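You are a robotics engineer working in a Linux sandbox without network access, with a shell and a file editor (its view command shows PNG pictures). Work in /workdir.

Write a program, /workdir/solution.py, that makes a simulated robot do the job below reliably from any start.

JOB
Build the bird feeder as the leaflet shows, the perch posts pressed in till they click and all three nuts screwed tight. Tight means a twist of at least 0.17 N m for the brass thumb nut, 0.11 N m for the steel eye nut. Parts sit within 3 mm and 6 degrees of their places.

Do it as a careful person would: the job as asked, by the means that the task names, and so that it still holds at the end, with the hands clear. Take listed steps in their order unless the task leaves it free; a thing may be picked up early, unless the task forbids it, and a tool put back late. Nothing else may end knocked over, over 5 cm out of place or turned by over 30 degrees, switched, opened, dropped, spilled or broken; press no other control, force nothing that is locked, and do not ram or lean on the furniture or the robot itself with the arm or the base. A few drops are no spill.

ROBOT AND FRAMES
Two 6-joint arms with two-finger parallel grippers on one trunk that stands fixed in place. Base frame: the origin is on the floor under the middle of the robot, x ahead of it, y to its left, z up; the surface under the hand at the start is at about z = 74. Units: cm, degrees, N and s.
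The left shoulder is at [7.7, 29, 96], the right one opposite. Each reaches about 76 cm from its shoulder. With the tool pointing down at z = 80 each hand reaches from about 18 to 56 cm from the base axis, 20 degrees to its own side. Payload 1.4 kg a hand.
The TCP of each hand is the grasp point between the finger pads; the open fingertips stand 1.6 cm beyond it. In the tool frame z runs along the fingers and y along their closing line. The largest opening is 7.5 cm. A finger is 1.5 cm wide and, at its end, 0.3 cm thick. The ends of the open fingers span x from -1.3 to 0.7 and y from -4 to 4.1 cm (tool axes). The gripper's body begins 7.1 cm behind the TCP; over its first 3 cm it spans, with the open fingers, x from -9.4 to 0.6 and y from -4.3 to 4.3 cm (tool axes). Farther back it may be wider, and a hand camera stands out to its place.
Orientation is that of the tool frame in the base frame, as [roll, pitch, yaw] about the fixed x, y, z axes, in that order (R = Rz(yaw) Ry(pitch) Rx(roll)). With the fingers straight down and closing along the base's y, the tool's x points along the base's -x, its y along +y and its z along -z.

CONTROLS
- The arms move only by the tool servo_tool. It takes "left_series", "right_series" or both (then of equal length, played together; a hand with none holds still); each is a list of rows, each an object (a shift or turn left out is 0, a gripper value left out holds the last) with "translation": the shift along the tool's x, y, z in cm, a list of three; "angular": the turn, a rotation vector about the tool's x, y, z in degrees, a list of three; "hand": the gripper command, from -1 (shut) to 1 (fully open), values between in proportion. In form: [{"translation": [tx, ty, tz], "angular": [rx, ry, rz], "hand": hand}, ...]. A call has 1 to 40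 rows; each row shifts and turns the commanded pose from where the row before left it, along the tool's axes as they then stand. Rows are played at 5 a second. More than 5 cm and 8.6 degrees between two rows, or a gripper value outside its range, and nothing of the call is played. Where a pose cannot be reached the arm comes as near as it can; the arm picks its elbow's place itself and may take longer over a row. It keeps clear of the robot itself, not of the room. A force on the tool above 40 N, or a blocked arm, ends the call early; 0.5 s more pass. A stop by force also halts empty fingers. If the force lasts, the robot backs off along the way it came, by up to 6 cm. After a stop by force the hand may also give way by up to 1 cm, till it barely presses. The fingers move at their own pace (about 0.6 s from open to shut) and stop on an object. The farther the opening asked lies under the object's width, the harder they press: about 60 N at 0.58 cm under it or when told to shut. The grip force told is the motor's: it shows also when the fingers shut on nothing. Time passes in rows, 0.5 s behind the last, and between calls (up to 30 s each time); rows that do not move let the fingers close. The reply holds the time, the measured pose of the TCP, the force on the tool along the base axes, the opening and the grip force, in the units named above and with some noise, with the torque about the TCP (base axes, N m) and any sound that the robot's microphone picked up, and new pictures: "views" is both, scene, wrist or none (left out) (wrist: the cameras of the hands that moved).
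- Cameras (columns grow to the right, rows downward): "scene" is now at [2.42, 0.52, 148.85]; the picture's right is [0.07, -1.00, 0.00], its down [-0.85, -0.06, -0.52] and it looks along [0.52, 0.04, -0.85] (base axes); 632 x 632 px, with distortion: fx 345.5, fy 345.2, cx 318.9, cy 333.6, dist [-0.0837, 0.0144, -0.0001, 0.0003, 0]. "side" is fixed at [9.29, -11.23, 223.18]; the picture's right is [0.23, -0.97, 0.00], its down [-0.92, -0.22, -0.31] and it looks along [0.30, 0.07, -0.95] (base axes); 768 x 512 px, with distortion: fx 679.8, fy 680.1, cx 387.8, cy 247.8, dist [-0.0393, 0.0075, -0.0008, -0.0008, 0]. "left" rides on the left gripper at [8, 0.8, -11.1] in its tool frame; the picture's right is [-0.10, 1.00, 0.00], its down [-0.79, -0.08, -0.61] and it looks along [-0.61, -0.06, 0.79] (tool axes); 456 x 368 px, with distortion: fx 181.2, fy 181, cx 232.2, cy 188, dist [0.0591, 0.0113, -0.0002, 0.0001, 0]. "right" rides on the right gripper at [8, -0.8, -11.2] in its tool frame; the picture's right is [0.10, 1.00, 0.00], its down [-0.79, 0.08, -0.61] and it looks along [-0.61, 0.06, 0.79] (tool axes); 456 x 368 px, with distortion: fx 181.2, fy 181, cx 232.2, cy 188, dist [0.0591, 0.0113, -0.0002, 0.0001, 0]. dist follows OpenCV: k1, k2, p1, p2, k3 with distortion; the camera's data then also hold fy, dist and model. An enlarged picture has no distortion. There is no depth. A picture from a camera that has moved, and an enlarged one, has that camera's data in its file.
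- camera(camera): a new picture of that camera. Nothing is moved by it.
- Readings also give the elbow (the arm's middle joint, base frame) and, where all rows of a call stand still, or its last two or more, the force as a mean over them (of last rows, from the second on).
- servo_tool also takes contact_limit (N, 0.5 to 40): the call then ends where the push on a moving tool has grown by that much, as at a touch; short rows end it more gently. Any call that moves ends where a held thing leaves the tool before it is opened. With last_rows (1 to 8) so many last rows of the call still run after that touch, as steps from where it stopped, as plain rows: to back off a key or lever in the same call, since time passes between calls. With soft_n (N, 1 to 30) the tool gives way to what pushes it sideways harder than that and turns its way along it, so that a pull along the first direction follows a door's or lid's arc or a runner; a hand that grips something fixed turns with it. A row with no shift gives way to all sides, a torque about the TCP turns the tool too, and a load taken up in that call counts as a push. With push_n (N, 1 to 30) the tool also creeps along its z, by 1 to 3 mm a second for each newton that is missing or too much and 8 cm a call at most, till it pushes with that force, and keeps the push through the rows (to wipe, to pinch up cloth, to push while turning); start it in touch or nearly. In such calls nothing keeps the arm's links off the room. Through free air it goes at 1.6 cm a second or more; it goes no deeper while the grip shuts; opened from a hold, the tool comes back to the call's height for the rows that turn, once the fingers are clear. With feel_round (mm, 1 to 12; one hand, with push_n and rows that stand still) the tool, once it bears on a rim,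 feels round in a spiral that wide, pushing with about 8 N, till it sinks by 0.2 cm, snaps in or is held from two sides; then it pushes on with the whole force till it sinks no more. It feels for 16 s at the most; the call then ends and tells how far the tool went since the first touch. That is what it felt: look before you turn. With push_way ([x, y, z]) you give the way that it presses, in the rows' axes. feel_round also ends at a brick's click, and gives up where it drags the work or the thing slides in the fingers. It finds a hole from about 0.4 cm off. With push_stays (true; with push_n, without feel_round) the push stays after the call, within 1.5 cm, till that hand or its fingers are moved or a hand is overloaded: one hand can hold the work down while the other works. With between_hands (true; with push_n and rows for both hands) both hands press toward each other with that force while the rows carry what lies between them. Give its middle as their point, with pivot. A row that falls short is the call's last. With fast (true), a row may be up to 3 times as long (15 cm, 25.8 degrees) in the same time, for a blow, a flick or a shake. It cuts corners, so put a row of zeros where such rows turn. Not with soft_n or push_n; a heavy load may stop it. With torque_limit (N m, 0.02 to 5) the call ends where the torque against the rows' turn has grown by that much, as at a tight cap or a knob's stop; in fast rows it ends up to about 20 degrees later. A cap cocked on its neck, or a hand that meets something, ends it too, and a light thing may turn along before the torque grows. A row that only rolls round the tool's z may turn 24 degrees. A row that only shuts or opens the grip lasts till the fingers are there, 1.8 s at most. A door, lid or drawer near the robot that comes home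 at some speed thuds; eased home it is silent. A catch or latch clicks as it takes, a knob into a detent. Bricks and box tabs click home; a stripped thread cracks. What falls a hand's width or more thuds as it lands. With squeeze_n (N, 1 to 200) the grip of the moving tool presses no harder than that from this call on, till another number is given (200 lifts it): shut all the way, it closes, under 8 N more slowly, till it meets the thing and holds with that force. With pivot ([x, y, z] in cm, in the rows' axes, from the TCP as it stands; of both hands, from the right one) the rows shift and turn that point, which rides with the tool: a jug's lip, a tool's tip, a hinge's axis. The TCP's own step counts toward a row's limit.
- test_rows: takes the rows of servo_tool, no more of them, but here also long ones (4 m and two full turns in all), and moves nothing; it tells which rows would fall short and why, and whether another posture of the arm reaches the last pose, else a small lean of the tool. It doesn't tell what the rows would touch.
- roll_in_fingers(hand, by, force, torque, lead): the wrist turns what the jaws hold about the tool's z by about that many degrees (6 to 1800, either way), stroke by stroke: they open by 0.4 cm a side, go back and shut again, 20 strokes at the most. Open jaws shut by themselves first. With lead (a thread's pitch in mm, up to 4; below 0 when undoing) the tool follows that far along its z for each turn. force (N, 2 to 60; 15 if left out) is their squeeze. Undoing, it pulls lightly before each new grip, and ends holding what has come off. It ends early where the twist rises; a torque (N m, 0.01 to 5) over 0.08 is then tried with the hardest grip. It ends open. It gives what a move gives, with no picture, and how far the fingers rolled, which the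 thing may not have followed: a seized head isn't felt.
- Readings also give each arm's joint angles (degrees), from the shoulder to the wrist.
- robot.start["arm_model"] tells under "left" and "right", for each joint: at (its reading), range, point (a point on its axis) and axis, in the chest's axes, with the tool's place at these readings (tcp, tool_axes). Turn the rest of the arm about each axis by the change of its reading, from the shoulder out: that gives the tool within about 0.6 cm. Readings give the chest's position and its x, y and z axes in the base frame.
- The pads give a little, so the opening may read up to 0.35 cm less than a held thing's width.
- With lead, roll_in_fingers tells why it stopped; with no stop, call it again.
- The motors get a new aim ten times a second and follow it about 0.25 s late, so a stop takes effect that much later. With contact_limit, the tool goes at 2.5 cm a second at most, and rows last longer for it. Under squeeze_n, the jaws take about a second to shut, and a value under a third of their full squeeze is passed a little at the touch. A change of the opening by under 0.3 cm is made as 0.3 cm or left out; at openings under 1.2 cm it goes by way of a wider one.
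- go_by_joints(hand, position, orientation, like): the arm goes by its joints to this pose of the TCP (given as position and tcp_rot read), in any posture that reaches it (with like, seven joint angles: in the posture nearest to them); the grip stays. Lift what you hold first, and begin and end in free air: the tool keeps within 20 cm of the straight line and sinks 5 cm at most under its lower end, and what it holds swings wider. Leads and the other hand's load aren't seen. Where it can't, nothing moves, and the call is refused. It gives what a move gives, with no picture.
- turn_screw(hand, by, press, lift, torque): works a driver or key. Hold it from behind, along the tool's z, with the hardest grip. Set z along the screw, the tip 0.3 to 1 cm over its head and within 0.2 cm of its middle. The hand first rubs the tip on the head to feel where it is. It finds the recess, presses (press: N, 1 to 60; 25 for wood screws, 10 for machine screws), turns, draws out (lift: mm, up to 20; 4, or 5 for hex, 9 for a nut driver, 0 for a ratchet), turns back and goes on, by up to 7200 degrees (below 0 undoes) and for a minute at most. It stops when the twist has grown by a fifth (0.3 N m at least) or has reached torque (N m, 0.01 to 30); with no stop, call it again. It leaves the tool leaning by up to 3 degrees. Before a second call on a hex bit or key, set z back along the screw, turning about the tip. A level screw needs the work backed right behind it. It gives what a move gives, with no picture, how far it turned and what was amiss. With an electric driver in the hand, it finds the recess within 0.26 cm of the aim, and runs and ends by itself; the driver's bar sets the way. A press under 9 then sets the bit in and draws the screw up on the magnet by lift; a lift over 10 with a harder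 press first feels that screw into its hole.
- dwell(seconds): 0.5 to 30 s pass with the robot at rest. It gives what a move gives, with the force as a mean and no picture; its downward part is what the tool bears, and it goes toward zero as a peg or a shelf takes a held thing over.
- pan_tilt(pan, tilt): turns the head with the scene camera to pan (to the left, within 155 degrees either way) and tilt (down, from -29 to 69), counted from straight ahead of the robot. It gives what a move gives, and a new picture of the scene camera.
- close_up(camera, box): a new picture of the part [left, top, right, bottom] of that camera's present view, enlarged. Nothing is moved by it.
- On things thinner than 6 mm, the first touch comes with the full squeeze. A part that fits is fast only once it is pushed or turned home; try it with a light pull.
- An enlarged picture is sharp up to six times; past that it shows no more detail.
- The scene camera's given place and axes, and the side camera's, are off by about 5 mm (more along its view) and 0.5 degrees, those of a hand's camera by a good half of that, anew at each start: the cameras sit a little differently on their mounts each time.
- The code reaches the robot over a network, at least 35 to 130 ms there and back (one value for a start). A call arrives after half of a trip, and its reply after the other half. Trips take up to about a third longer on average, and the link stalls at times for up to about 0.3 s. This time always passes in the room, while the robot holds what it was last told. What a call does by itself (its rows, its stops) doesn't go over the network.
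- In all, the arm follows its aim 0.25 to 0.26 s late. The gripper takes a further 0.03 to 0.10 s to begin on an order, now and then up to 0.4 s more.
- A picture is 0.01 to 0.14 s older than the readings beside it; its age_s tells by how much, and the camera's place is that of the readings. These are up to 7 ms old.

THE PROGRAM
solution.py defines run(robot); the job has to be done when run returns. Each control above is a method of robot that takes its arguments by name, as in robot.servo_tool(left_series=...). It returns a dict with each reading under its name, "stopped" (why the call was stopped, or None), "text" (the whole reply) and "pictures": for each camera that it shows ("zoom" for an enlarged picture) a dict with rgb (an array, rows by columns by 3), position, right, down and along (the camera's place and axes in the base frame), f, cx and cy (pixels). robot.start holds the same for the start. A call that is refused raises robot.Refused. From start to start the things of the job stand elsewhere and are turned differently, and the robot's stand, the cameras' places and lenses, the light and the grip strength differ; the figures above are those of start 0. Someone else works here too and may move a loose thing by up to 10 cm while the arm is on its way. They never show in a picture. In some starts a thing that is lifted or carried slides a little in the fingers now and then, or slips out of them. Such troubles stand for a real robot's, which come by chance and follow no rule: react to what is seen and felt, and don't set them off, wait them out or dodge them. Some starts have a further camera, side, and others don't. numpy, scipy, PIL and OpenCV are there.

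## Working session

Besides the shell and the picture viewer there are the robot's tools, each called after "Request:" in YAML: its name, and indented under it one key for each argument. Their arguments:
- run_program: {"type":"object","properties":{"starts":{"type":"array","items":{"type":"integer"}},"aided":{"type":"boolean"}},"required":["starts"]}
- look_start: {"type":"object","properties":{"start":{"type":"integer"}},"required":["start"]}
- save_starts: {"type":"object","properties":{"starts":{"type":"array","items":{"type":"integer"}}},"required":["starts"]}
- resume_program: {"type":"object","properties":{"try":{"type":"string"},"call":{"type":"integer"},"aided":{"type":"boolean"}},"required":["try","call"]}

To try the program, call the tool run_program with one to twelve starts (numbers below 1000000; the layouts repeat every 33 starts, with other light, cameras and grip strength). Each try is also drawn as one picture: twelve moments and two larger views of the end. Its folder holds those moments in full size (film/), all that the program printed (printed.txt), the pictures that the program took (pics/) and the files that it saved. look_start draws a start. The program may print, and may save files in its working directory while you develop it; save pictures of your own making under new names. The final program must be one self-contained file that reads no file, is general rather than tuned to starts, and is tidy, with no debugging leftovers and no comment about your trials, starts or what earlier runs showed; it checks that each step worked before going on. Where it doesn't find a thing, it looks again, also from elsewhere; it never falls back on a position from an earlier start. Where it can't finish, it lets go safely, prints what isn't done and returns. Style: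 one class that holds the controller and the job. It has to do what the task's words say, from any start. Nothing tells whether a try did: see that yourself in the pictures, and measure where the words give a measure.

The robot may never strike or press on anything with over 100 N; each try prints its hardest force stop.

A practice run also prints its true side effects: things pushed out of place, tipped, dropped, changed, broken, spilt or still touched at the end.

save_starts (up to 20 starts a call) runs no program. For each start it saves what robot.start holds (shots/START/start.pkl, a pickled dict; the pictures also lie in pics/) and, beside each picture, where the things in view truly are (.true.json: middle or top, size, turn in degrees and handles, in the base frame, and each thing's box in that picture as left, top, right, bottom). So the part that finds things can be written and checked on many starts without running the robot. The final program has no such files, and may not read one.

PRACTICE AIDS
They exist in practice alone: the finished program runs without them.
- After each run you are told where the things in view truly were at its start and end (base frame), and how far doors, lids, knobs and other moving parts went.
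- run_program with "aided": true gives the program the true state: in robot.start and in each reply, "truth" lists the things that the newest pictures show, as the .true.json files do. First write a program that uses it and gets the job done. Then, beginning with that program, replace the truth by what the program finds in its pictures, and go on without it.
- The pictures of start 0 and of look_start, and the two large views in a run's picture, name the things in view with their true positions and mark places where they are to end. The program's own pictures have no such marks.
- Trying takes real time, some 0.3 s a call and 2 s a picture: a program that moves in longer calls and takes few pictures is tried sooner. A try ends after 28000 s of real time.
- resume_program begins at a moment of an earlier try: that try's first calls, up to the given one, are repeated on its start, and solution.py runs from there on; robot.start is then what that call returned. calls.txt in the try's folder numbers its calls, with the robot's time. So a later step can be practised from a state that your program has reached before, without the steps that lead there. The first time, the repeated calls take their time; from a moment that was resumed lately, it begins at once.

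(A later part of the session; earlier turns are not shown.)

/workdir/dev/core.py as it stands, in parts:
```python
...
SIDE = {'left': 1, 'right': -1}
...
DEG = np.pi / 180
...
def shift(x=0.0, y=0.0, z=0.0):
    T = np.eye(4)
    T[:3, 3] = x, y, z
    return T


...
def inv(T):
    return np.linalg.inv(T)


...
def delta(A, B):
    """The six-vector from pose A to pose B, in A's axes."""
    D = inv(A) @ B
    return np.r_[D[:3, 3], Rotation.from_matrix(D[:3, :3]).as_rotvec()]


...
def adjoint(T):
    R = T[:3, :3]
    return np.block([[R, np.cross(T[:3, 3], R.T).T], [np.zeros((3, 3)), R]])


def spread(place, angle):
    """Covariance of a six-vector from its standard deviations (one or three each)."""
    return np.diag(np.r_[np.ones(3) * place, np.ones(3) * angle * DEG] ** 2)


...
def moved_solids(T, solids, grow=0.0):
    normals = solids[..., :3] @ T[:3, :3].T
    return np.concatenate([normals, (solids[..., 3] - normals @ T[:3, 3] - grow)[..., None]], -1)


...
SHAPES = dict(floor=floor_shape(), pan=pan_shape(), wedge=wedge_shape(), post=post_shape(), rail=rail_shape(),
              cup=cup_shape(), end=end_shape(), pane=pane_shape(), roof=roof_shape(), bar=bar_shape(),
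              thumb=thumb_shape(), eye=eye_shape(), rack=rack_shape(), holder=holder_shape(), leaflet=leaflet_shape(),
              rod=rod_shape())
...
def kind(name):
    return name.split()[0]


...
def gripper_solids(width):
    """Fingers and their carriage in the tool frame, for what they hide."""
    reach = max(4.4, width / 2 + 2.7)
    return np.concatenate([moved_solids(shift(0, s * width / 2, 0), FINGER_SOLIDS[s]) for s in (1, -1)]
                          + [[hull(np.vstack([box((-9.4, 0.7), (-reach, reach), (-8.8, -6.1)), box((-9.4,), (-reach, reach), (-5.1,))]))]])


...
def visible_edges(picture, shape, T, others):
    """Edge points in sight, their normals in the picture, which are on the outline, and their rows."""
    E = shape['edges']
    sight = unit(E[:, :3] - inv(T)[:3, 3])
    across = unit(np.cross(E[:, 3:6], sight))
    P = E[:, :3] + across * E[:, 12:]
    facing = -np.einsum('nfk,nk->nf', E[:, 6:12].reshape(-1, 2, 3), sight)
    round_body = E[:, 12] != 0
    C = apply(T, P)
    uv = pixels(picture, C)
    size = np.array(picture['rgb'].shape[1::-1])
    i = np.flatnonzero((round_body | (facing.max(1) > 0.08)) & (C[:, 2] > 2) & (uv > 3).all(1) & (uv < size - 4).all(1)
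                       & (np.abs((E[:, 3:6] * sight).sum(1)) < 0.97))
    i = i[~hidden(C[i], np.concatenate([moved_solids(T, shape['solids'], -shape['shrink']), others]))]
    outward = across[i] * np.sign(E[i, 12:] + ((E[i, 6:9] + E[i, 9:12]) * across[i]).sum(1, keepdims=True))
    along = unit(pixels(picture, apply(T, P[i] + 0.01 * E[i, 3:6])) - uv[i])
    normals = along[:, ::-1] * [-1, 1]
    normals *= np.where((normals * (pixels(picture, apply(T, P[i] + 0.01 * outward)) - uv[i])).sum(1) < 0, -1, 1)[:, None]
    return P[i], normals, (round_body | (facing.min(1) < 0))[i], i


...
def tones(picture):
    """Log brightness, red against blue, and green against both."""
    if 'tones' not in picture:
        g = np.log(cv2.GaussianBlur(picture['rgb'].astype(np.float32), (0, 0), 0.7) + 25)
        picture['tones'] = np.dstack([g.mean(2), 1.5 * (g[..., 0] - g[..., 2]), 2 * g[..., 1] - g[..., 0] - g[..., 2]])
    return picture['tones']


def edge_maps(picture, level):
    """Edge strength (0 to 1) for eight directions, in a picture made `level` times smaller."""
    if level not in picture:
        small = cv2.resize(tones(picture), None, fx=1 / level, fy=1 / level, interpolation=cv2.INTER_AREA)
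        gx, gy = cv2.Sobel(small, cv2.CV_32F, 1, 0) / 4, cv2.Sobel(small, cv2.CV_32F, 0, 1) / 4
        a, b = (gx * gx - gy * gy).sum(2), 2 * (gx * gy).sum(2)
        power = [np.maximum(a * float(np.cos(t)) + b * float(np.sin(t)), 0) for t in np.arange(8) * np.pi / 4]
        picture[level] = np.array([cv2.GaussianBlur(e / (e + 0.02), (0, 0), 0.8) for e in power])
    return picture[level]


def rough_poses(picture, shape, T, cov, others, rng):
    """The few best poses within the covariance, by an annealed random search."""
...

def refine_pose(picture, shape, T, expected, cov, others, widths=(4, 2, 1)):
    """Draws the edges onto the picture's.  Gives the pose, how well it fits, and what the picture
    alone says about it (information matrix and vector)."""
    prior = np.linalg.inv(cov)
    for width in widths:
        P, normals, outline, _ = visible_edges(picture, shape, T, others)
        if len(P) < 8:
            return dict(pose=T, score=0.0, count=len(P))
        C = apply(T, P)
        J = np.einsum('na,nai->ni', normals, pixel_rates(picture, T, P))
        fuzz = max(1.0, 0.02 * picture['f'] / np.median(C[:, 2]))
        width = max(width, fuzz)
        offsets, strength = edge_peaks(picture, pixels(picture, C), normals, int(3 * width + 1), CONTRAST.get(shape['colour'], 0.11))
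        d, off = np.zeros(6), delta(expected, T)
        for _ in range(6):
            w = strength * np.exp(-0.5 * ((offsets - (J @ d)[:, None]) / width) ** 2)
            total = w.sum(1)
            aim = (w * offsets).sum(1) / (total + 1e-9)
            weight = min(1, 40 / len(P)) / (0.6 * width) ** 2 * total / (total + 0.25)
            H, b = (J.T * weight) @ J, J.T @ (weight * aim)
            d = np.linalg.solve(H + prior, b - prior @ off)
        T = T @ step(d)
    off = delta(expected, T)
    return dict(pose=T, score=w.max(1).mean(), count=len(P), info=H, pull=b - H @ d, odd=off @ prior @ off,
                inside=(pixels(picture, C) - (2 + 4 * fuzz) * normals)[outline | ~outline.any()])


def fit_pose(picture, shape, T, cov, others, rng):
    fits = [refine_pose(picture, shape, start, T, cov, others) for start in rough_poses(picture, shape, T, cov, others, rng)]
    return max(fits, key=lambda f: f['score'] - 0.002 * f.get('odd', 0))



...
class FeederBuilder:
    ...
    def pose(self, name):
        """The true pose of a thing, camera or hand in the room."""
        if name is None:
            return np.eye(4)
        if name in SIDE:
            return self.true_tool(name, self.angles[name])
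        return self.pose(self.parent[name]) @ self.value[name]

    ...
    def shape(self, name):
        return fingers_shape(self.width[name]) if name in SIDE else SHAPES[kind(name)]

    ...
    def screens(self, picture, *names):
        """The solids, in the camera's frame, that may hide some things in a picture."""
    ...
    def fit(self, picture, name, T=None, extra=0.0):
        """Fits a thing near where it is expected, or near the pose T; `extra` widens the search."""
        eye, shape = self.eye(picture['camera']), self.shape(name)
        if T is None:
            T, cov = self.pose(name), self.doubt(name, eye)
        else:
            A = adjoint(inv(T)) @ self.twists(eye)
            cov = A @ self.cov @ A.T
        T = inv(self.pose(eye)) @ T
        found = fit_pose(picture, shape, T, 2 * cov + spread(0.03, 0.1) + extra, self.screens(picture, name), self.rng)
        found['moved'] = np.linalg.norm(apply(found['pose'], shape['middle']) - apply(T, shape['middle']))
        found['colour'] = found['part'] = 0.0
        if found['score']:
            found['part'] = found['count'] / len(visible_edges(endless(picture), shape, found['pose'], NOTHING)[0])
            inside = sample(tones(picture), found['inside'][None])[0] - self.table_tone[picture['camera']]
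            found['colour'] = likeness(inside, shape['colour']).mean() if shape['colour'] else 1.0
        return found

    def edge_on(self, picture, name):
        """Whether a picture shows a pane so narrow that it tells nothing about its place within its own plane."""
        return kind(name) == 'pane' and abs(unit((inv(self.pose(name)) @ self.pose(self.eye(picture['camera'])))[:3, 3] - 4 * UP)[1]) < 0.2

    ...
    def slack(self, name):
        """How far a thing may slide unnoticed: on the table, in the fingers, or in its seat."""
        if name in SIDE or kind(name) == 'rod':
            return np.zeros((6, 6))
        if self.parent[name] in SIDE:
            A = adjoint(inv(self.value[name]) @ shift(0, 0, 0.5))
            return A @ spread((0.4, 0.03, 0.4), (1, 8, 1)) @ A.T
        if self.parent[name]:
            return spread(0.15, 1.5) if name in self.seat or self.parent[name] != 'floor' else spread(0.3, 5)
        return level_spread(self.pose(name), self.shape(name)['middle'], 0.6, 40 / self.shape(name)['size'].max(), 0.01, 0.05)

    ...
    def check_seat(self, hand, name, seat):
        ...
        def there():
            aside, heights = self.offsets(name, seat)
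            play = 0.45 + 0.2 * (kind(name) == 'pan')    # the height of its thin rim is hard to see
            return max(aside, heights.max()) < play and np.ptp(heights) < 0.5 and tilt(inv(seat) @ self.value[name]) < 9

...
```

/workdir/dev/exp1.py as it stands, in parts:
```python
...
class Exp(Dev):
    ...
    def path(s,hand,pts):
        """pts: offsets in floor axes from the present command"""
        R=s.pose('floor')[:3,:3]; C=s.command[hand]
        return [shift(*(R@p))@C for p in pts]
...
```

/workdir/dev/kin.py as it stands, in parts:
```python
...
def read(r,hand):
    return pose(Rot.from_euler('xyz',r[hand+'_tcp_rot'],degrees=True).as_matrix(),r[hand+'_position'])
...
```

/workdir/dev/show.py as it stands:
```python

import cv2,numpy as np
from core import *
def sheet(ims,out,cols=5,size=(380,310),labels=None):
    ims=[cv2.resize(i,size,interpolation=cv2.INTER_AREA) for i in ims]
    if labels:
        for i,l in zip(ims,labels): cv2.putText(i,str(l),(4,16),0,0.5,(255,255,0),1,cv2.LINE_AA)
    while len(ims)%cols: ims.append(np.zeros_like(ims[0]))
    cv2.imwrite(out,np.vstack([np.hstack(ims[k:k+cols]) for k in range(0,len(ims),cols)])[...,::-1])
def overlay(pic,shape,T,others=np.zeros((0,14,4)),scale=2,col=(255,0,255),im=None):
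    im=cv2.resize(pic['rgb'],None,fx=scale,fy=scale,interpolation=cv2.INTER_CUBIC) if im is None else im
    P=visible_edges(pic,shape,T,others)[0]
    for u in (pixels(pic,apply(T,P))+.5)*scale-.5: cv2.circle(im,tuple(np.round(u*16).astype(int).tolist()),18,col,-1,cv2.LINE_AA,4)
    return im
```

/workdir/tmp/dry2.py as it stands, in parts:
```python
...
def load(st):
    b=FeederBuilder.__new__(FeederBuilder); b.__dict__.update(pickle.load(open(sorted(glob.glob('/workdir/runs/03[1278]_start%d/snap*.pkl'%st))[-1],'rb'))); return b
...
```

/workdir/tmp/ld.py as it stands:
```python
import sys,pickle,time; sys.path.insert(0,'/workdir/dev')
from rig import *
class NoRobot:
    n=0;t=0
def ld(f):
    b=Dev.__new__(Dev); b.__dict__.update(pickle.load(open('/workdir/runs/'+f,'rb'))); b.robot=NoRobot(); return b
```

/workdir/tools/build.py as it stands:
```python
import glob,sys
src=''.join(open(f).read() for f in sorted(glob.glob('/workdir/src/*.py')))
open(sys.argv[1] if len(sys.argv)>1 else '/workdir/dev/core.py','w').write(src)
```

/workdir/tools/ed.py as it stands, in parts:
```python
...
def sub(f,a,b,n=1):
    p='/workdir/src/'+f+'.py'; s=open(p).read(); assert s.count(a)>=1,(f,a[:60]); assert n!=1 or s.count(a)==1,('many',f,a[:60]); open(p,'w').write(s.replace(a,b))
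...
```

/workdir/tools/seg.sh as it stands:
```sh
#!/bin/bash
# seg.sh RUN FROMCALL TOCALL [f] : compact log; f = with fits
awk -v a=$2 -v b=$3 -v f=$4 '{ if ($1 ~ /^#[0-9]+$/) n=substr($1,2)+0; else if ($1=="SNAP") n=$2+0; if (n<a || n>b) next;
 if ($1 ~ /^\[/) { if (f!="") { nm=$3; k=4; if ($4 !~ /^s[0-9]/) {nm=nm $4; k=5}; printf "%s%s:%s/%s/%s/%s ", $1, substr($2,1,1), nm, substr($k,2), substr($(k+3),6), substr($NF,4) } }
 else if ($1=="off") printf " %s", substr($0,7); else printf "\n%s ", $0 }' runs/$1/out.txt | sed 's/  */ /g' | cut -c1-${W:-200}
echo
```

```bash
cd /workdir && cat tools/ed.py | head -30; python3 - <<'EOF'
import sys; sys.path.insert(0,'tools')
from ed import *
sub('20_fit',"""    size = np.array(picture['rgb'].shape[1::-1])
    i = np.flatnonzero((round_body | (facing.max(1) > 0.08)) & (C[:, 2] > 2) & (uv > 3).all(1) & (uv < size - 4).all(1)
                       & (np.abs((E[:, 3:6] * sight).sum(1)) < 0.97))""",
"""    size, outline = np.array(picture['rgb'].shape[1::-1]), round_body | (facing.min(1) < 0)
    i = np.flatnonzero((round_body | (facing.max(1) > 0.08)) & (C[:, 2] > 2) & (uv > 3).all(1) & (uv < size - 4).all(1)
                       & (np.abs((E[:, 3:6] * sight).sum(1)) < 0.97) & (outline | ('silhouette' not in picture)))""")
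sub('20_fit',"return P[i], normals, (round_body | (facing.min(1) < 0))[i], i","return P[i], normals, outline[i], i")
sub('20_fit','''def edge_maps(picture, level):''','''def glass_in(picture, table_tone):
    """A picture that shows nothing but the silhouette of glass, which tints whatever is behind it green."""
    _, red, green = (cv2.GaussianBlur(tones(picture), (0, 0), 1.8) - table_tone).transpose(2, 0, 1)
    tint = np.clip(9 * (green - 0.22 * np.maximum(red, 0) - 0.005), 0, 0.4).astype(np.float32)
    return dict({key: picture[key] for key in ('rgb', 'f', 'cx', 'cy')}, tones=np.dstack([tint, 0 * tint, 0 * tint]), silhouette=True)


def edge_maps(picture, level):''')
sub('20_fit','''def fit_pose(picture, shape, T, cov, others, rng):
    fits = [refine_pose(picture, shape, start, T, cov, others) for start in rough_poses(picture, shape, T, cov, others, rng)]''',
'''def fit_pose(picture, shape, T, cov, others, rng):
    widths = (5, 2.5) if 'silhouette' in picture else (4, 2, 1)
    fits = [refine_pose(picture, shape, start, T, cov, others, widths) for start in rough_poses(picture, shape, T, cov, others, rng)]''')
sub('20_fit',"def refine_pose(picture, shape, T, expected, cov, others, widths=(4, 2, 1)):","def refine_pose(picture, shape, T, expected, cov, others, widths):")
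sub('30_class',"""        T = inv(self.pose(eye)) @ T
        found = fit_pose(picture, shape, T, 2 * cov + spread(0.03, 0.1) + extra, self.screens(picture, name), self.rng)
""","""        T, cov, screens = inv(self.pose(eye)) @ T, 2 * cov + spread(0.03, 0.1) + extra, self.screens(picture, name)
        if kind(name) == 'pane' and self.parent.get(name) in SIDE and not self.edge_on(picture, name):
            tinted = fit_pose(glass_in(picture, self.table_tone[picture['camera']]), shape, T, cov, screens, self.rng)
            found = refine_pose(picture, shape, tinted['pose'], T, cov, screens, (2, 1))
            found['score'] = tinted['score'] * bool(found['score'])
        else:
            found = fit_pose(picture, shape, T, cov, screens, self.rng)
""")
sub('37_watch',"""            A = adjoint(inv(self.value[name]) @ shift(0, 0, 0.5))
            return A @ spread((0.4, 0.03, 0.4), (1, 8, 1)) @ A.T""","""            A, rock = adjoint(inv(self.value[name]) @ shift(0, 0, 0.5)), 0.1 if kind(name) == 'pane' else 1
            return A @ spread((0.4, 0.03 * rock, 0.4), (rock, 8, rock)) @ A.T""")
sub('55_fit_in',"""            play = 0.45 + 0.2 * (kind(name) == 'pan')    # the height of its thin rim is hard to see""",
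"""            play = dict(pan=0.65, pane=0.85).get(kind(name), 0.45)    # the height of a thin rim is hard to see""")
EOF
grep -n "refine_pose" src/*.py | cut -c1-160; python3 tools/build.py
cat > tmp/tint5.py <<'EOF'
exec(open('/workdir/tmp/ld.py').read())
from show import *
import collections
rows=[f for f,c in pickle.load(open('/workdir/tmp/panes.pkl','rb')) if c=='scene']
by=collections.defaultdict(list)
for f in rows: by[f.split('/')[3]].append(f)
rng=np.random.default_rng(0)
for r,fs in by.items():
    if r=='036_start16': continue
    tone=pickle.load(open(sorted(glob.glob('/workdir/runs/'+r+'/snap*.pkl'))[-1],'rb'))['table_tone']['scene']
    first={}; out=[]
    for f in fs:
        p=pickle.load(open(f,'rb')); n=p['name']; P=p['poses']; V=inv(p['view'])
        h=min(SIDE,key=lambda h:np.linalg.norm(P[h][:3,3]-P[n][:3,3]))
        G=first.setdefault((n,h),inv(P[h])@P[n]); T=V@P[h]@G
        A=adjoint(inv(G)@shift(0,0,0.5)); cov=12*A@spread((0.4,0.003,0.4),(0.1,8,0.1))@A.T+spread(0.06,0.3)
        scr=np.concatenate([moved_solids(V@P[m],SHAPES[kind(m)]['solids'],0.12) for m in P if m not in SIDE and m!=n and kind(m) in('end','pane')]+[moved_solids(V@P[h],gripper_solids(p['width'][h]),0.5)])
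        g=fit_pose(glass_in(p['pic'],tone),SHAPES['pane'],T,cov,scr,rng); f1=refine_pose(p['pic'],SHAPES['pane'],g['pose'],T,cov,scr,(2,1))
        d=delta(T,f1['pose'])
        out.append('%s %.2f/%d[%.1f %.1f %.0f]'%(f[-7:-4],g['score'],f1['count'],*d[[0,2]],d[4]/DEG))
    print(r,' '.join(out))
EOF
python3 tmp/tint5.py
```

```text
import re
def sub(f,a,b,n=1):
    p='/workdir/src/'+f+'.py'; s=open(p).read(); assert s.count(a)>=1,(f,a[:60]); assert n!=1 or s.count(a)==1,('many',f,a[:60]); open(p,'w').write(s.replace(a,b))
def func(f,name,new):
    """replace a def (method or function) by new text ('' deletes)"""
    p='/workdir/src/'+f+'.py'; s=open(p).read(); m=re.search(r'^( *)def %s\('%name,s,re.M); assert m,(f,name)
    e=re.compile(r'\n+(?= {0,%d}[^ \n])|\n*\Z'%len(m.group(1))).search(s,m.end())
    open(p,'w').write(s[:m.start()]+new.strip('\n')+s[e.start():] if new else s[:m.start()]+s[e.end():])
src/20_fit.py:140:def refine_pose(picture, shape, T, expected, cov, others, widths):
src/20_fit.py:169:    fits = [refine_pose(picture, shape, start, T, cov, others, widths) for start in rough_poses(picture, shape, T, cov, others, rng)]
src/30_class.py:230:            found = refine_pose(picture, shape, tinted['pose'], T, cov, screens, (2, 1))
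033_start11 557 0.71/111[0.1 0.0 0] 574 0.73/99[0.1 -0.1 0] 591 0.77/89[0.1 0.0 0] 594 0.88/67[0.2 -0.1 -0] 629 0.77/117[0.1 0.1 0] 646 0.81/103[0.0 -0.1 0] 663 0.72/91[0.1 -0.1 0] 666 0.77/61[0.6 0.0 0]
033_start14 497 0.83/118[-0.1 -0.1 -0] 510 0.85/107[0.1 -0.2 -0] 523 0.80/99[-0.0 -0.1 -0] 526 0.74/71[-0.0 -0.0 -0] 555 0.74/108[-0.1 -0.0 0] 568 0.71/97[-0.3 0.0 0] 581 0.76/85[-0.1 0.1 1] 584 0.90/61[-0.1 0.2 0] 587 0.92/50[-0.1 0.2 1]
033_start4 465 0.80/114[0.1 -0.0 0] 482 0.81/102[0.1 0.1 0] 499 0.82/91[0.1 0.0 0] 502 0.91/71[-0.0 0.2 1] 505 0.91/60[-0.4 0.2 3] 534 0.89/120[0.2 -0.3 1] 547 0.88/130[0.3 -0.6 0] 588 0.88/168[2.2 -0.1 -17] 605 0.81/164[1.8 0.4 -18] 646 0.88/166[2.5 0.4 -21] 663 0.88/164[2.2 0.6 -21] 676 0.84/160[2.4 0.6 -21] 679 0.85/158[2.3 0.7 -21] 692 0.87/160[2.3 0.4 -21] 709 0.85/159[2.4 0.6 -21] 722 0.85/160[2.4 0.5 -21] 739 0.85/160[2.6 0.8 -22] 784 0.91/168[2.8 -0.3 -22] 801 0.82/164[2.3 0.8 -23] 842 0.91/162[2.6 0.6 -22] 859 0.76/165[2.5 1.0 -23]
033_start9 544 0.72/92[0.1 -0.1 -0] 561 0.75/85[-0.1 -0.1 -0] 578 0.75/75[0.1 0.1 -0] 581 0.81/53[0.3 0.1 -2] 584 0.86/43[0.2 0.1 -2] 618 0.79/116[0.3 0.2 -0] 635 0.81/123[0.1 0.0 -0] 652 0.82/112[0.2 -0.1 -0] 669 0.77/98[0.1 -0.0 -0] 672 0.70/65[0.0 0.0 -0] 675 0.82/48[0.1 -0.0 -1]
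041_start53 614 0.75/101[0.0 0.2 -0] 631 0.85/90[0.1 0.3 -0] 648 0.88/81[0.0 0.3 -0] 651 0.91/58[-0.1 0.2 1] 654 0.91/50[-0.2 0.4 1] 691 0.84/109[-0.3 -0.3 5] 708 0.84/99[-0.5 -0.3 5] 725 0.83/101[-0.5 -0.3 5] 742 0.84/103[-0.4 -0.3 5] 759 0.80/100[-0.3 -0.3 5] 776 0.85/96[-0.5 -0.3 5] 793 0.91/98[-0.5 -0.3 5] 810 0.91/94[-0.4 -0.4 5] 827 0.90/93[-0.5 -0.4 5] 844 0.91/93[-0.5 -0.4 5] 861 0.91/94[-0.4 -0.4 5] 906 0.89/101[-0.5 -0.4 5] 923 0.83/101[-0.6 -0.2 5] 940 0.90/98[-0.5 -0.3 5] 957 0.91/93[-0.5 -0.3 5] 974 0.91/93[-0.6 -0.4 5] 991 0.91/92[-0.4 -0.3 5] 008 0.91/92[-0.6 -0.3 5] 053 0.87/116[-1.0 -0.9 10] 070 0.87/104[-1.0 -0.8 10] 087 0.79/91[-1.1 -0.8 10] 118 0.77/138[-1.1 -0.8 11] 135 0.80/125[-1.1 -0.8 10] 152 0.77/111[-1.0 -0.8 10] 155 0.76/82[-0.6 -0.7 11] 158 0.82/68[-1.2 -0.6 11] 189 0.83/87[-1.7 -1.1 16] 206 0.86/79[-1.8 -1.0 16] 223 0.86/71[-1.8 -0.9 15]
041_start54 563 0.71/104[0.0 0.1 -1] 580 0.81/94[-0.2 0.2 -0] 597 0.78/85[0.0 0.3 -0] 600 0.90/60[-0.2 0.3 1] 603 0.92/53[-0.2 0.4 2] 632 0.87/125[0.1 -0.2 -0] 645 0.82/123[-0.2 0.1 -0] 658 0.82/107[-0.0 0.0 -1] 671 0.74/100[-0.1 0.0 -0] 674 0.71/69[-0.1 0.1 -1] 677 0.83/56[0.1 0.2 -1]
041_start55 502 0.78/109[0.1 -0.0 -0] 519 0.83/97[-0.1 0.0 -0] 536 0.82/89[0.0 0.0 -0] 539 0.89/68[0.1 0.0 -1] 542 0.88/58[0.1 -0.0 -0] 574 0.82/102[-0.1 -0.1 -0] 591 0.82/90[-0.2 -0.2 -0] 608 0.77/80[-0.2 -0.0 -0] 611 0.75/53[-0.2 -0.1 -0] 614 0.84/42[-0.0 -0.1 0]
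041_start56 489 0.77/111[-0.0 -0.1 0] 506 0.73/99[0.0 0.0 0] 523 0.78/89[0.0 0.0 0] 526 0.89/62[0.0 -0.0 0] 529 0.87/54[-0.0 0.1 0] 588 0.74/117[-0.0 -0.4 0] 605 0.72/105[-0.0 -0.4 1] 622 0.75/94[-0.0 -0.4 0] 625 0.88/68[-0.0 -0.4 0] 628 0.88/58[-0.0 -0.4 0] 656 0.81/128[-0.0 -0.1 -0] 673 0.79/105[0.0 0.1 -0] 690 0.78/101[-0.0 -0.1 -0] 707 0.73/84[0.0 -0.0 0] 710 0.77/56[-0.1 0.1 1] 713 0.89/43[-0.1 0.2 1]
041_start57 505 0.82/107[0.2 0.1 0] 522 0.85/95[0.2 -0.0 0] 539 0.74/84[0.2 0.1 0] 542 0.79/57[0.3 0.3 -0] 573 0.73/87[0.2 0.2 0] 590 0.73/82[0.3 -0.2 -0] 607 0.78/66[0.2 -0.1 0] 610 0.74/30[0.3 0.3 1] 641 0.72/79[0.3 0.2 0] 658 0.73/68[0.1 0.2 -0] 675 0.79/50[0.1 0.2 0] 706 0.70/71[0.3 0.2 1] 723 0.57/26[0.2 0.2 0] 740 0.45/23[0.6 0.5 -2] 743 0.47/16[0.2 -0.5 1] 774 0.72/70[0.2 0.2 1] 791 0.72/54[0.2 0.2 0] 808 0.70/64[0.2 0.1 0] 825 0.72/58[0.2 0.1 0] 842 0.73/44[0.3 0.1 -0] 845 0.61/20[0.2 0.2 1]
041_start59 507 0.73/109[-0.1 -0.0 0] 524 0.75/99[-0.0 -0.1 0] 541 0.79/87[-0.1 -0.0 0] 544 0.87/67[0.1 -0.1 -0] 547 0.85/58[0.0 -0.1 -1] 575 0.81/115[-0.1 -0.1 0] 592 0.82/102[-0.1 -0.1 0] 609 0.79/92[-0.0 -0.1 0] 612 0.76/67[-0.1 0.1 0] 615 0.85/57[0.1 -0.0 -0]
```

```bash
cd /workdir && W=300 tools/seg.sh 041_start54 866 970 f | cut -c1-300 | tail -48; awk '$1>=868 && $1<=893' runs/041_start54/moves.txt | cut -c1-250; grep -A3 "^891 \|^878 \|^967 " runs/041_start54/moves.txt | cut -c1-400
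```

```text
 task(*arguments) 
 ~~~~^^^^^^^^^^^^ 
 File "/workdir/dev/core.py", line 2941, in install 
 self.carry_out(move) 
 ~~~~~~~~~~~~~~^^^^^^ 
 File "/workdir/dev/core.py", line 2328, in carry_out 
 self.pick(move) 
 ~~~~~~~~~^^^^^^ 
 File "/workdir/dev/core.py", line 2213, in pick 
 self.close_on(move) 
 ~~~~~~~~~~~~~^^^^^^ 
 File "/workdir/dev/core.py", line 2184, in close_on 
 self.hover(hand, tool(), (6, 5, 4), wider[np.argmax((fingers > fingers[2] - 0.02) & (body > min(body[2], 1.5) - 0.02))]) 
 ~~~~~~~~~~^^^^^^^^^^^^^^^^^^^^^^^^^^^^^^^^^^^^^^^^^^^^^^^^^^^^^^^^^^^^^^^^^^^^^^^^^^^^^^^^^^^^^^^^^^^^^^^^^^^^^^^^^^^^^^ 
 File "/workdir/dev/core.py", line 2127, in hover 
 self.travel(hand, raised(T, height), opening) 
 ~~~~~~~~~~~^^^^^^^^^^^^^^^^^^^^^^^^^^^^^^^^^^ 
 File "/workdir/dev/core.py", line 2118, in travel 
 self.go(hand, goal, opening) 
 ~~~~~~~^^^^^^^^^^^^^^^^^^^^^ 
 File "/workdir/dev/core.py", line 2098, in go 
 self.insist(self.play({hand: self.joint_way(hand, passing, 2.6 if name else 4.7)}, opening)) 
 ~~~~~~~~~~~^^^^^^^^^^^^^^^^^^^^^^^^^^^^^^^^^^^^^^^^^^^^^^^^^^^^^^^^^^^^^^^^^^^^^^^^^^^^^^^^^ 
 File "/workdir/dev/core.py", line 2112, in insist 
 raise Trouble(trouble) 
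core.Trouble: stopped in row 18 (left hand): the arm was blocked; the commanded pose is now the measured one 
 
During handling of the above exception, another exception occurred: 
 
Traceback (most recent call last): 
 File "solution.py", line 10, in run 
 b.build() 
 ~~~~~~~^^ 
 File "/workdir/dev/core.py", line 3024, in build 
 self.assemble() 
 ~~~~~~~~~~~~~^^ 
 File "/workdir/dev/core.py", line 2999, in assemble 
 self.persist(self.install, sort) 
 ~~~~~~~~~~~~^^^^^^^^^^^^^^^^^^^^ 
 File "/workdir/dev/core.py", line 2978, in persist 
 self.note('setback', trouble) 
 ~~~~~~~~~^^^^^^^^^^^^^^^^^^^^ 
 File "/workdir/dev/rig.py", line 34, in note 
 elif w[0]=='setback': print('#%d %.0fs SETBACK'%(s.robot.n,s.robot.t),w[1],[(f.name,f.lineno) for f in traceback.extract_tb(w[1].__traceback__)[1:]] if isinstance(w[1],Trouble) else traceback.format_exc()); s.bad=getattr(s,'bad',0)+1; s.snap('setback'); assert s.bad<s.most and s.setbacks<s.tries,'e
 ^^^^^^^^^^^^^^^^^^^^^^^^^^^^^^^^^^^ 
AssertionError: enough 
 

869 1018.2 (5.5) servo_tool {} rows[28] r p[-5.29, -50.21, 88.66] F[0.3, -0.4, 0.0] M[-0.02, 0.0, 0.02] w1.19 f0.2
870 1024.0 (5.0) servo_tool {} rows[21] l p[62.24, 49.09, 87.86] F[-4.5, -0.9, 4.1] M[0.07, -0.1, -0.02] w4.86 f0.1
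874 1025.7 (1.6) servo_tool {} rows[2] l p[60.7, 48.35, 83.94] F[-2.3, 0.2, 2.9] M[-0.12, 0.07, 0.02] w4.82 f0.0
877 1027.0 (0.7) servo_tool {} rows[1] l p[63.1, 49.23, 84.44] F[-4.1, -1.5, -0.3] M[-0.02, -0.06, -0.06] w4.86 f0.1
878 1028.5 (1.5) servo_tool {} rows[1] l p[62.04, 48.71, 82.33] F[0.5, 0.0, -2.4] M[0.0, 0.04, 0.0] w4.86 f0.1
879 1033.2 (4.6) servo_tool {} rows[4] l p[54.56, 41.55, 70.36] F[-6.0, -1.4, 15.1] M[1.97, -0.22, 0.59] w4.75 f0.2
880 1034.0 (1.3) go_by_joints {'hand': 'left', 'position': [54.56, 41.55, 70.36], 'like': [-25.7, 95.9, 0.0, 13.7, 85.1, 66.3, 99.2], 'orientation': [160.70000000000002, -20.099999999999998, -48.6]} rows[0] l p[53.94, 41.22, 69.84] F[0.4, -0.4, -0.8]
881 1040.6 (5.1) servo_tool {} rows[25] l p[-5.6, 50.05, 88.96] F[0.9, -0.5, 0.1] M[0.01, -0.02, -0.01] w4.86 f0.1
891 1051.1 (6.2) servo_tool {} rows[19] l p[65.7, 48.85, 89.31] F[-3.8, -1.7, -0.5] M[-0.01, 0.0, -0.02] w4.86 f0.0
892 1052.8 (1.5) servo_tool {} rows[3] l p[66.05, 48.98, 90.89] F[-29.9, -11.9, -4.2] M[0.12, -0.18, 0.0] w4.82 f0.0
893 1053.8 (1.0) go_by_joints {'hand': 'left', 'position': [66.05, 48.98, 90.89], 'like': [-20.7, 65.9, 0.0, 26.2, 61.1, 92.4, 107.5], 'orientation': [-153.69999999999996, -5.700000000000002, -52.599999999999994]} rows[0] l p[63.77, 47.79, 85.83] F[-
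878 1028.5 (1.5) servo_tool {} rows[1] l p[62.04, 48.71, 82.33] F[0.5, 0.0, -2.4] M[0.0, 0.04, 0.0] w4.86 f0.1
    stopped in row 1 (left hand): the force on the tool passed its limit at 40 N (the readings are from after the stop); the commanded pose is now the measured one
879 1033.2 (4.6) servo_tool {} rows[4] l p[54.56, 41.55, 70.36] F[-6.0, -1.4, 15.1] M[1.97, -0.22, 0.59] w4.75 f0.2
    stopped in row 4 (left hand): the force on the tool passed its limit at 89 N (the readings are from after the stop); the commanded pose is now the measured one
--
891 1051.1 (6.2) servo_tool {} rows[19] l p[65.7, 48.85, 89.31] F[-3.8, -1.7, -0.5] M[-0.01, 0.0, -0.02] w4.86 f0.0
    stopped in row 19 (left hand): the arm was blocked; the commanded pose is now the measured one
892 1052.8 (1.5) servo_tool {} rows[3] l p[66.05, 48.98, 90.89] F[-29.9, -11.9, -4.2] M[0.12, -0.18, 0.0] w4.82 f0.0
    stopped in row 3 (left hand): the arm was blocked; the commanded pose is now the measured one
--
967 1158.0 (5.8) servo_tool {} rows[18] l p[65.34, 47.51, 90.66] F[-5.3, -0.7, 11.4] M[0.11, -0.13, -0.03] w5.36 f0.1
    stopped in row 18 (left hand): the arm was blocked; the commanded pose is now the measured one
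```

```bash
cd /workdir && cat src/40_plan.py; sed -n 1,130p src/50_move.py
```

```text
    # ------------------------------------------------------------ keeping clear

    def obstacles(self, skip=(), arm=None):
        """The robot's trunk, the things and perhaps an arm."""
        found = list(map(box_obstacle, ROBOT_BOXES))
        sunk = any(self.parent[n] == 'floor' and lies_sunk(n, self.pose(n)) for n in self.loose_parts())
        for name in self.things:
            if name not in skip:
                found += self.solids_at(name, shift(0, 0, -0.7 * (sunk and name == 'floor')) @ self.pose(name))
        return found + (arm_obstacles(arm, self.true_links(arm), self.width[arm]) if arm else [])

    def solids_at(self, name, T):
        corners = apply(T, self.shape(name)['bounds'])
        return list(zip(corners.min(1), corners.max(1), moved_solids(T, self.shape(name)['solids'])))

    def links_at(self, hand, T):
        base = self.value[hand + ' base']
        return [base @ F for F in links(hand, np.nan_to_num(joint_angles(hand, inv(base) @ T)))]

    def clearances(self, hand, T, width, obstacles, load=None):
        """The least gaps, up to 3 cm, at many tool poses: of the fingers with their load (points in the
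        tool frame), and of the rest of the arm."""
        F, (fingers, body) = self.links_at(hand, T), gripper_gaps(hand, T, width, obstacles)
        near = T[:, 0, 3] < 32
        if near.any():    # the robot keeps clear of its own plate by the readings
            read = ALOFT @ links(hand, np.nan_to_num(self.angles_for(hand, T[near])))[-1]
            to_fingers, to_body = gripper_gaps(hand, read, np.broadcast_to(width, len(T))[near], [box_obstacle(apply(ALOFT, PLATE))])
            fingers[near] = np.minimum(fingers[near], np.where(to_fingers < 3, to_fingers - 0.4, 3))
            body[near] = np.minimum(body[near], to_body)
        if load is not None:
            fingers = np.minimum(fingers, gaps(carried(T, load), np.zeros(len(load)), obstacles))
        arm = np.concatenate([carried(F[link], balls) for link, balls in ARM_BALLS.items()], 1)
        balls = np.vstack([CARRIAGE_BALLS, MOTOR_BALLS[hand]])
        own = (carried(T, balls) - F[1][:, None, :3, 3]) @ F[1][:, :3, :3]
        own[..., 2] -= np.clip(own[..., 2], 0, 26.4)
        to_upper_arm = (np.linalg.norm(own, axis=2) - balls[:, 3]).min(1) - 5.4
        return fingers, np.min([body, gaps(arm, np.vstack(list(ARM_BALLS.values()))[:, 3], obstacles), to_upper_arm], 0)

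    def tools_at(self, hand, Q):
        """True tool poses for many sets of readings, with the present sag."""
        return self.value[hand + ' base'] @ links(hand, Q + self.joint_errors(hand, self.angles[hand]))[-1]

    def leeway(self, hand, Q, ends, width, obstacles, load, margin):
        """For many sets of readings on a way between two ends: the gaps, and by how much they exceed what is
        needed.  That is some margin, but less near an end that is tight itself."""
        Q = np.vstack([ends, Q])
        T, room, out = self.tools_at(hand, Q), joint_room(Q), wrist_reach(Q)
        fine = (room > min(2, room[:2].min() - 0.1)) & (out > min(12, out[:2].min() - 0.1))
        gap = np.full(len(Q), -9.0)
        gap[fine] = np.minimum(*self.clearances(hand, T[fine], width, obstacles, load))
        away = np.linalg.norm(T[:, None, :3, 3] - T[:2, :3, 3], axis=2)
        return gap[2:], (gap - np.minimum(margin, (gap[:2] - 0.15 + 0.15 * away).min(1)))[2:]

    def route(self, hand, start, goal, width, obstacles, load=None, margin=1.5):
        """Joint readings to pass on a free way between two postures, or None."""
        def free_part(a, b):
            """How far along the way from a to b it is free."""
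            Q = np.linspace(a, b, 2 + int(np.abs((b - a) * SWEEP).sum() / 1.5))
            blocked = np.flatnonzero(self.leeway(hand, Q, [start, goal], width, obstacles, load, margin)[1] < 0)
            return 1.0 if not len(blocked) else max(0, blocked[0] - 2) / (len(Q) - 1)

        if free_part(start, goal) == 1:
            return [goal]
        trees = [[(start, None)], [(goal, None)]]
        for k in range(300):
            aim = start + (goal - start) * self.rng.random() + self.rng.normal(0, 8 + k / 4, 6) * [1, 1, 1, 1, 0.7, 1]
            aim += [0, -12, -4, 8, 0, 0]
            tips = []
            for tree in trees[::1 if k % 2 else -1]:
                near = min(tree, key=lambda node: np.abs((node[0] - aim) * SWEEP).sum())
                part = free_part(near[0], aim)
                if part == 0:
                    break
                aim = near[0] + part * (aim - near[0])
                tree.append((aim, near))
                tips.append(tree[-1])
            if len(tips) == 2 and part == 1:
                first, second = (list(branch(tip)) for tip in tips[::1 if k % 2 else -1])
                return shortened(first[::-1] + second[1:], lambda a, b: free_part(a, b) == 1, self.rng)[1:]
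        return None

    def low_route(self, hand, start, goal, width, obstacles, load):
        """Like route, but it keeps a load low and away from the table's rim, where a fall does least harm."""
        first, last = self.tools_at(hand, np.array([start, goal]))[:, :3, 3]
        count = 3 + int(max(np.linalg.norm((last - first)[:2]) / 2, np.abs(goal - start).max() / 9))
        climb = int(round((last - first)[2] / 2))
        across, levels = range(-7, 8), range(min(climb, 0), max(climb, 0) + 8)
        T = np.tile(self.tools_at(hand, np.linspace(start, goal, count))[:, None], (1, len(across) * len(levels), 1, 1))
        offsets = box((0,), across, levels) @ turn(2, heading(last - first))[:3, :3].T
        T[..., :3, 3] = np.linspace(first, last - 2 * climb * UP, count)[:, None] + 2 * offsets
        T, grid = T.reshape(-1, 4, 4), (count, len(across), len(levels))
        Q = np.nan_to_num(self.angles_for(hand, T @ self.value[hand + ' local']))
        ends = [np.ravel_multi_index((i, 7, levels.index(k)), grid) for i, k in ((0, 0), (count - 1, climb))]
        Q[ends] = start, goal
        gap, spare = self.leeway(hand, Q, [start, goal], width, obstacles, load, 1.8)
        risk = 0.25 * (T[:, 2, 3] - min(first[2], last[2])) + 0.2 * np.maximum(31 - T[:, 0, 3], 0) + 0.2 * np.maximum(np.abs(T[:, 1, 3]) - 44, 0)
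        cost = np.where(spare >= 0, 1 + risk + 3 * (3 - gap) ** 2, np.inf)
        for _ in range(6):
            path = cheapest_path(cost.reshape(grid), *ends)
            if path is None:
                break
            between = np.linspace(Q[path[:-1]], Q[path[1:]], 3, endpoint=False, axis=1)
            spare = self.leeway(hand, between.reshape(-1, 6), [start, goal], width, obstacles, load, 1.6)[1].reshape(-1, 3).min(1)
            if spare.min() > -0.15:
                return list(Q[path[1:]])
            cost[[k for k in path[1:][spare <= -0.15] if k not in ends]] = np.inf
        return None

    # ------------------------------------------------------------ travelling

    def go(self, hand, goal, opening=None):
        """Takes an arm through free air to some joint readings; with a load it goes low and slowly."""
        self.anchor(hand)
        name = self.held(hand)
        load = None if name is None else apply(self.value[name], self.shape(name)['points'])
        skip = [n for n in self.things if name and name in (n, self.parent[n])]
        trip = hand, self.angles[hand], goal, max(self.width[hand], opening or 0), self.obstacles(skip, OTHER[hand]), load
        passing = name and self.low_route(*trip)
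        self.note('route', name, passing)
        for margin in (2.8, 2.2, 1.6, 1.2, 0.8):
            passing = passing or self.route(*trip, margin)
        if not passing:
            raise Trouble(f'the {hand} arm finds no free way')
        self.insist(self.play({hand: self.joint_way(hand, passing, 2.6 if name else 4.7)}, opening))

    def anchor(self, hand):
        """Rows count from the commanded pose, which a stop shifts unseen; a move by joints sets it anew."""
        if hand in self.adrift:
            self.adrift.discard(hand)
            T = self.reading[hand]
            with contextlib.suppress(Trouble):
                self.call('go_by_joints', hand=hand, position=T[:3, 3].tolist(), like=self.reply[hand + '_joint angles'],
                          orientation=Rotation.from_matrix(T[:3, :3]).as_euler('xyz', degrees=True).tolist())
                self.command[hand] = T

    def insist(self, trouble):
        if trouble:
            raise Trouble(trouble)

    def travel(self, hand, T, opening=None):
        goal = self.angles_for(hand, T)
        if joint_room(goal) < 0:
            raise Trouble(f'the {hand} arm cannot reach a pose')
        self.go(hand, goal, opening)

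    def park(self, hand):
        if np.abs(self.angles[hand] - PARK).max() > 3:
            self.go(hand, PARK)

    def hover(self, hand, T, heights, opening=None):
        """Travels to the first of some heights above a pose that is within reach."""
        height = next((z for z in heights if joint_room(self.angles_for(hand, raised(T, z))) > 2), heights[-1])
        self.travel(hand, raised(T, height), opening)

    def grip(self, hand, opening, force=None):
        """Opens or shuts the fingers with the arm at rest."""
        self.play({hand: [self.command[hand]]}, opening, **({} if force is None else dict(squeeze_n=force)))

    def nudge(self, hand, T, length=2.0, gain=1.0, **options):
        """Moves the tool toward the true pose T by adding a share of what is missing to the present command."""
        aim = self.command[hand] @ step(gain * delta(self.reading[hand], self.commanded(hand, T)))
        return self.play({hand: straight(self.command[hand], aim, length, 5)}, **options)

    def slide(self, hand, way, length, **options):
        """Shifts the tool by a vector of the room, in rows of some length."""
        return self.nudge(hand, shift(*way) @ self.pose(hand), length, **options)

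    def lift(self, hand, height=4.0):
        """Raises the tool by some height, or as much of it as the arm can."""
        for z in np.linspace(height, 0.5, 12):
            q = self.angles_for(hand, shift(0, 0, z) @ self.pose(hand))
            if np.all((q > JOINT_LOW) & (q < JOINT_HIGH)) and q[2] > min(20, self.angles[hand][2]):
                stopped = self.slide(hand, z * UP, 1.0)
                return self.insist(stopped != OUT_OF_REACH and stopped)

    def home_in(self, hand, goal, tolerance, tries=4):
        """Nudges the tool to the true pose goal() until it is near enough."""
        for _ in range(tries):
            far, turned = apart(self.pose(hand), goal())
            if far + 0.05 * turned < tolerance:
                break
            self.insist(self.nudge(hand, goal(), gain=0.7))

    # ------------------------------------------------------------ handling parts

    def make_sure(self, hand, name, planned):
        """Checks that a thing that a hand is about to take is still near the pose that was planned with."""
        seen = [self.inspect(hand, name)]
        if not seen[0]:
            seen.append(self.inspect('scene', name))
        if False in seen and True not in seen:
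            if name not in self.seat and name not in HOLLOW and not self.carrier(name):
                self.forget(name)
            raise Trouble(f'{name} is not where it was')
        middle = self.shape(name)['middle']
        if np.linalg.norm(apply(self.pose(name), middle) - apply(planned, middle)) > 1.5:
            raise Trouble(f'{name} has been moved')

    def close_on(self, move):
        """Brings the open fingers round a thing, by sight, and shuts them."""
        hand, name, width, planned = move['hand'], move['name'], move['width'], self.pose(move['name'])

        def tool(height=0.0):
            return raised(self.pose(name) @ move['reach'], height)

        if not self.carrier(name):
            self.park(OTHER[hand])
        wider = np.minimum(move['opening'] + np.array([1.2, 0.5, 0]) * (name not in HOLLOW), 7.5)
        fingers, body = self.clearances(hand, np.array([tool()] * 3), wider, self.obstacles((), OTHER[hand]))
        self.hover(hand, tool(), (6, 5, 4), wider[np.argmax((fingers > fingers[2] - 0.02) & (body > min(body[2], 1.5) - 0.02))])
        self.look_around(hand)
        self.make_sure(hand, name, planned)
        self.insist(self.glide(hand, tool(1.8)))
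        self.make_sure(hand, name, planned)
        self.home_in(hand, lambda: tool(1.8), 0.22, 2)
        back = (tool(1) - tool())[:3, 3]
        free = back @ self.reply[hand + '_force']
        self.insist(self.slide(hand, tool(0.08)[:3, 3] - self.pose(hand)[:3, 3], 0.3))
        self.inspect(hand, name)
        for _ in range(2):
            if back @ self.reply[hand + '_force'] > free + 5:
                self.insist(self.slide(hand, 0.25 * back, 0.3))
                break
            self.home_in(hand, tool, 0.18, 1)
        self.note('before closing', np.round(delta(self.pose(hand), tool()), 2), self.reply[hand + '_force'])
        for left in (2, 1, 0):
            self.grip(hand, 0, SQUEEZE.get(kind(name), 45))
            self.note('closed', self.width[hand], width)
            if self.width[hand] < width + 0.1 or not left:
                break
            self.grip(hand, self.width[hand] + 0.6)
        if self.width[hand] < 0.55 * width - 0.1:
            raise Trouble(f'the fingers missed {name}')
        self.pinch[hand] = self.width[hand]

    def pick(self, move):
        """Takes a part from where it lies, or out of the other hand."""
```

```bash
cd /workdir && W=260 tools/seg.sh 041_start54 866 900 f | cut -c1-260 | head -30; sed -n 868,882p runs/041_start54/calls.txt | cut -c1-600; grep -n "JOINT_LOW\|JOINT_HIGH" src/00_head.py; sed -n '/^def joint_room/,/^$/p;/^def joint_angles/,/^def /p' src/00_head.py
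```

```text
#868 1010s left at [True] True 
SNAP 868 ('install', ('pane',)) t=1010 wall 1804 cpu 128 {'servo_tool': 1164, 'pan_tilt': 2, 'close_up': 508} 
#868 1010s MOVE roof left fit cost 3.3 w2.4 tilt 0 slant 8 to [38.7 5.23 83.87] grasp at [ 0.1 -0. 6.2] [692]l:ALL/0.19/0.82/10 [693]l:ALL/0.26/1.76/11 [694]l:roof/0.20/0.25/2 [695]s:roof/0.62/0.09/1 [696]l:roof/0.72/3.17/36 [697]s:roof/0.78/0.77/2 
#878 1028s SETBACK stopped in row 1 (left hand): the force on the tool passed its limit at 40 N (the readings are from after the stop); the commanded pose is now the measured one [('install', 2941), ('carry_out', 2328), ('pick', 2213), ('close_on', 2189), ('ho
SNAP 878 setback t=1028 wall 1826 cpu 130 {'servo_tool': 1178, 'pan_tilt': 2, 'close_up': 513} [698]s:floor/0.85/0.02/0 [699]s:roof/0.81/2.56/18 [700]s:end1/0.60/0.03/2 [701]s:rack/0.68/0.07/3 [702]s:end2/0.63/0.04/2 [703]s:pane1/0.76/0.07/5 [704]s:pane2/0.69/
missing [] 
#890 1041s MOVE roof left fit cost 6.1 w2.4 tilt 5 slant 15 to [38.69 5.25 83.88] grasp at [-0.01 0. 6.4 ] 
#891 1051s SETBACK stopped in row 19 (left hand): the arm was blocked; the commanded pose is now the measured one [('install', 2941), ('carry_out', 2328), ('pick', 2213), ('close_on', 2184), ('hover', 2127), ('travel', 2118), ('go', 2098), ('insist', 2112)] 
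SNAP 891 setback t=1051 wall 1859 cpu 136 {'servo_tool': 1194, 'pan_tilt': 2, 'close_up': 523, 'go_by_joints': 1} [721]s:floor/0.85/0.01/0 [722]s:roof/0.81/0.10/5 [723]s:end1/0.58/0.03/2 [724]s:rack/0.68/0.02/1 [725]s:end2/0.63/0.03/1 [726]s:pane1/0.77/0.01/1 
missing [] 

868 1011.4 s close_up
869 1018.2 s servo_tool
870 1024.0 s servo_tool
871 1024.1 s close_up
872 1024.3 s close_up
873 1024.5 s close_up
874 1025.7 s servo_tool
875 1025.8 s close_up
876 1026.1 s close_up
877 1027.0 s servo_tool
878 1028.5 s servo_tool
879 1033.2 s servo_tool
880 1034.0 s go_by_joints
881 1040.6 s servo_tool
882 1040.7 s close_up
22:JOINT_LOW = np.array([-148.0, -88, 2, -88, 2, -118])
23:JOINT_HIGH = np.array([173.0, 118, 175, 88, 178, 118])
166:    low = np.maximum(JOINT_LOW, [-148, -88, 22, -88, 15, -118])
167:    high = np.minimum(JOINT_HIGH, [173, 118, 165, 88, 165, 118])
def joint_angles(hand, T):
    """Joint angles for one tool pose or many; nan beyond the arm's length."""
    s = SIDE[hand]
    wrist = (T @ [-4.39, 0, -16.63, 1])[..., :3] - [6, 30 * s, 96]
    swing = np.arctan2(wrist[..., 1], wrist[..., 0])
    local = turn(2, -swing / DEG) @ T
    pitch = (np.arctan2(local[..., 0, 2], local[..., 2, 2]) + 1) % (2 * np.pi) - 1
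    side = np.arcsin(np.clip(-local[..., 1, 2], -1, 1))
    out = np.hypot(wrist[..., 0], wrist[..., 1]) - 2 - 7.4 * np.sin(pitch)
    high = wrist[..., 2] - 7.4 * np.cos(pitch)
    upper, fore = 26.4, np.hypot(24.5, 6)
    cosine = (out ** 2 + high ** 2 - upper ** 2 - fore ** 2) / (2 * upper * fore)
    bend = np.arccos(np.where(np.abs(cosine) <= 1, cosine, np.nan))
    shoulder = np.arctan2(out, high) - np.arctan2(fore * np.sin(bend), upper + fore * np.cos(bend))
    elbow = bend + np.arctan2(6, 24.5)
    rest = turn(0, -side / DEG) @ turn(1, -pitch / DEG) @ local
    roll = np.arctan2(rest[..., 1, 0], rest[..., 0, 0])
    return np.stack([-s * swing, shoulder, elbow, pitch - shoulder - elbow,
                     np.pi / 2 - s * side, -s * roll], -1) / DEG


def joint_room(q):
def joint_room(q):
    """Degrees left to the nearest joint stop or to the stretched elbow; negative beyond them."""
    low = np.maximum(JOINT_LOW, [-148, -88, 22, -88, 15, -118])
    high = np.minimum(JOINT_HIGH, [173, 118, 165, 88, 165, 118])
    return np.nan_to_num(np.minimum(q - low, high - q).min(-1), nan=-99)
```

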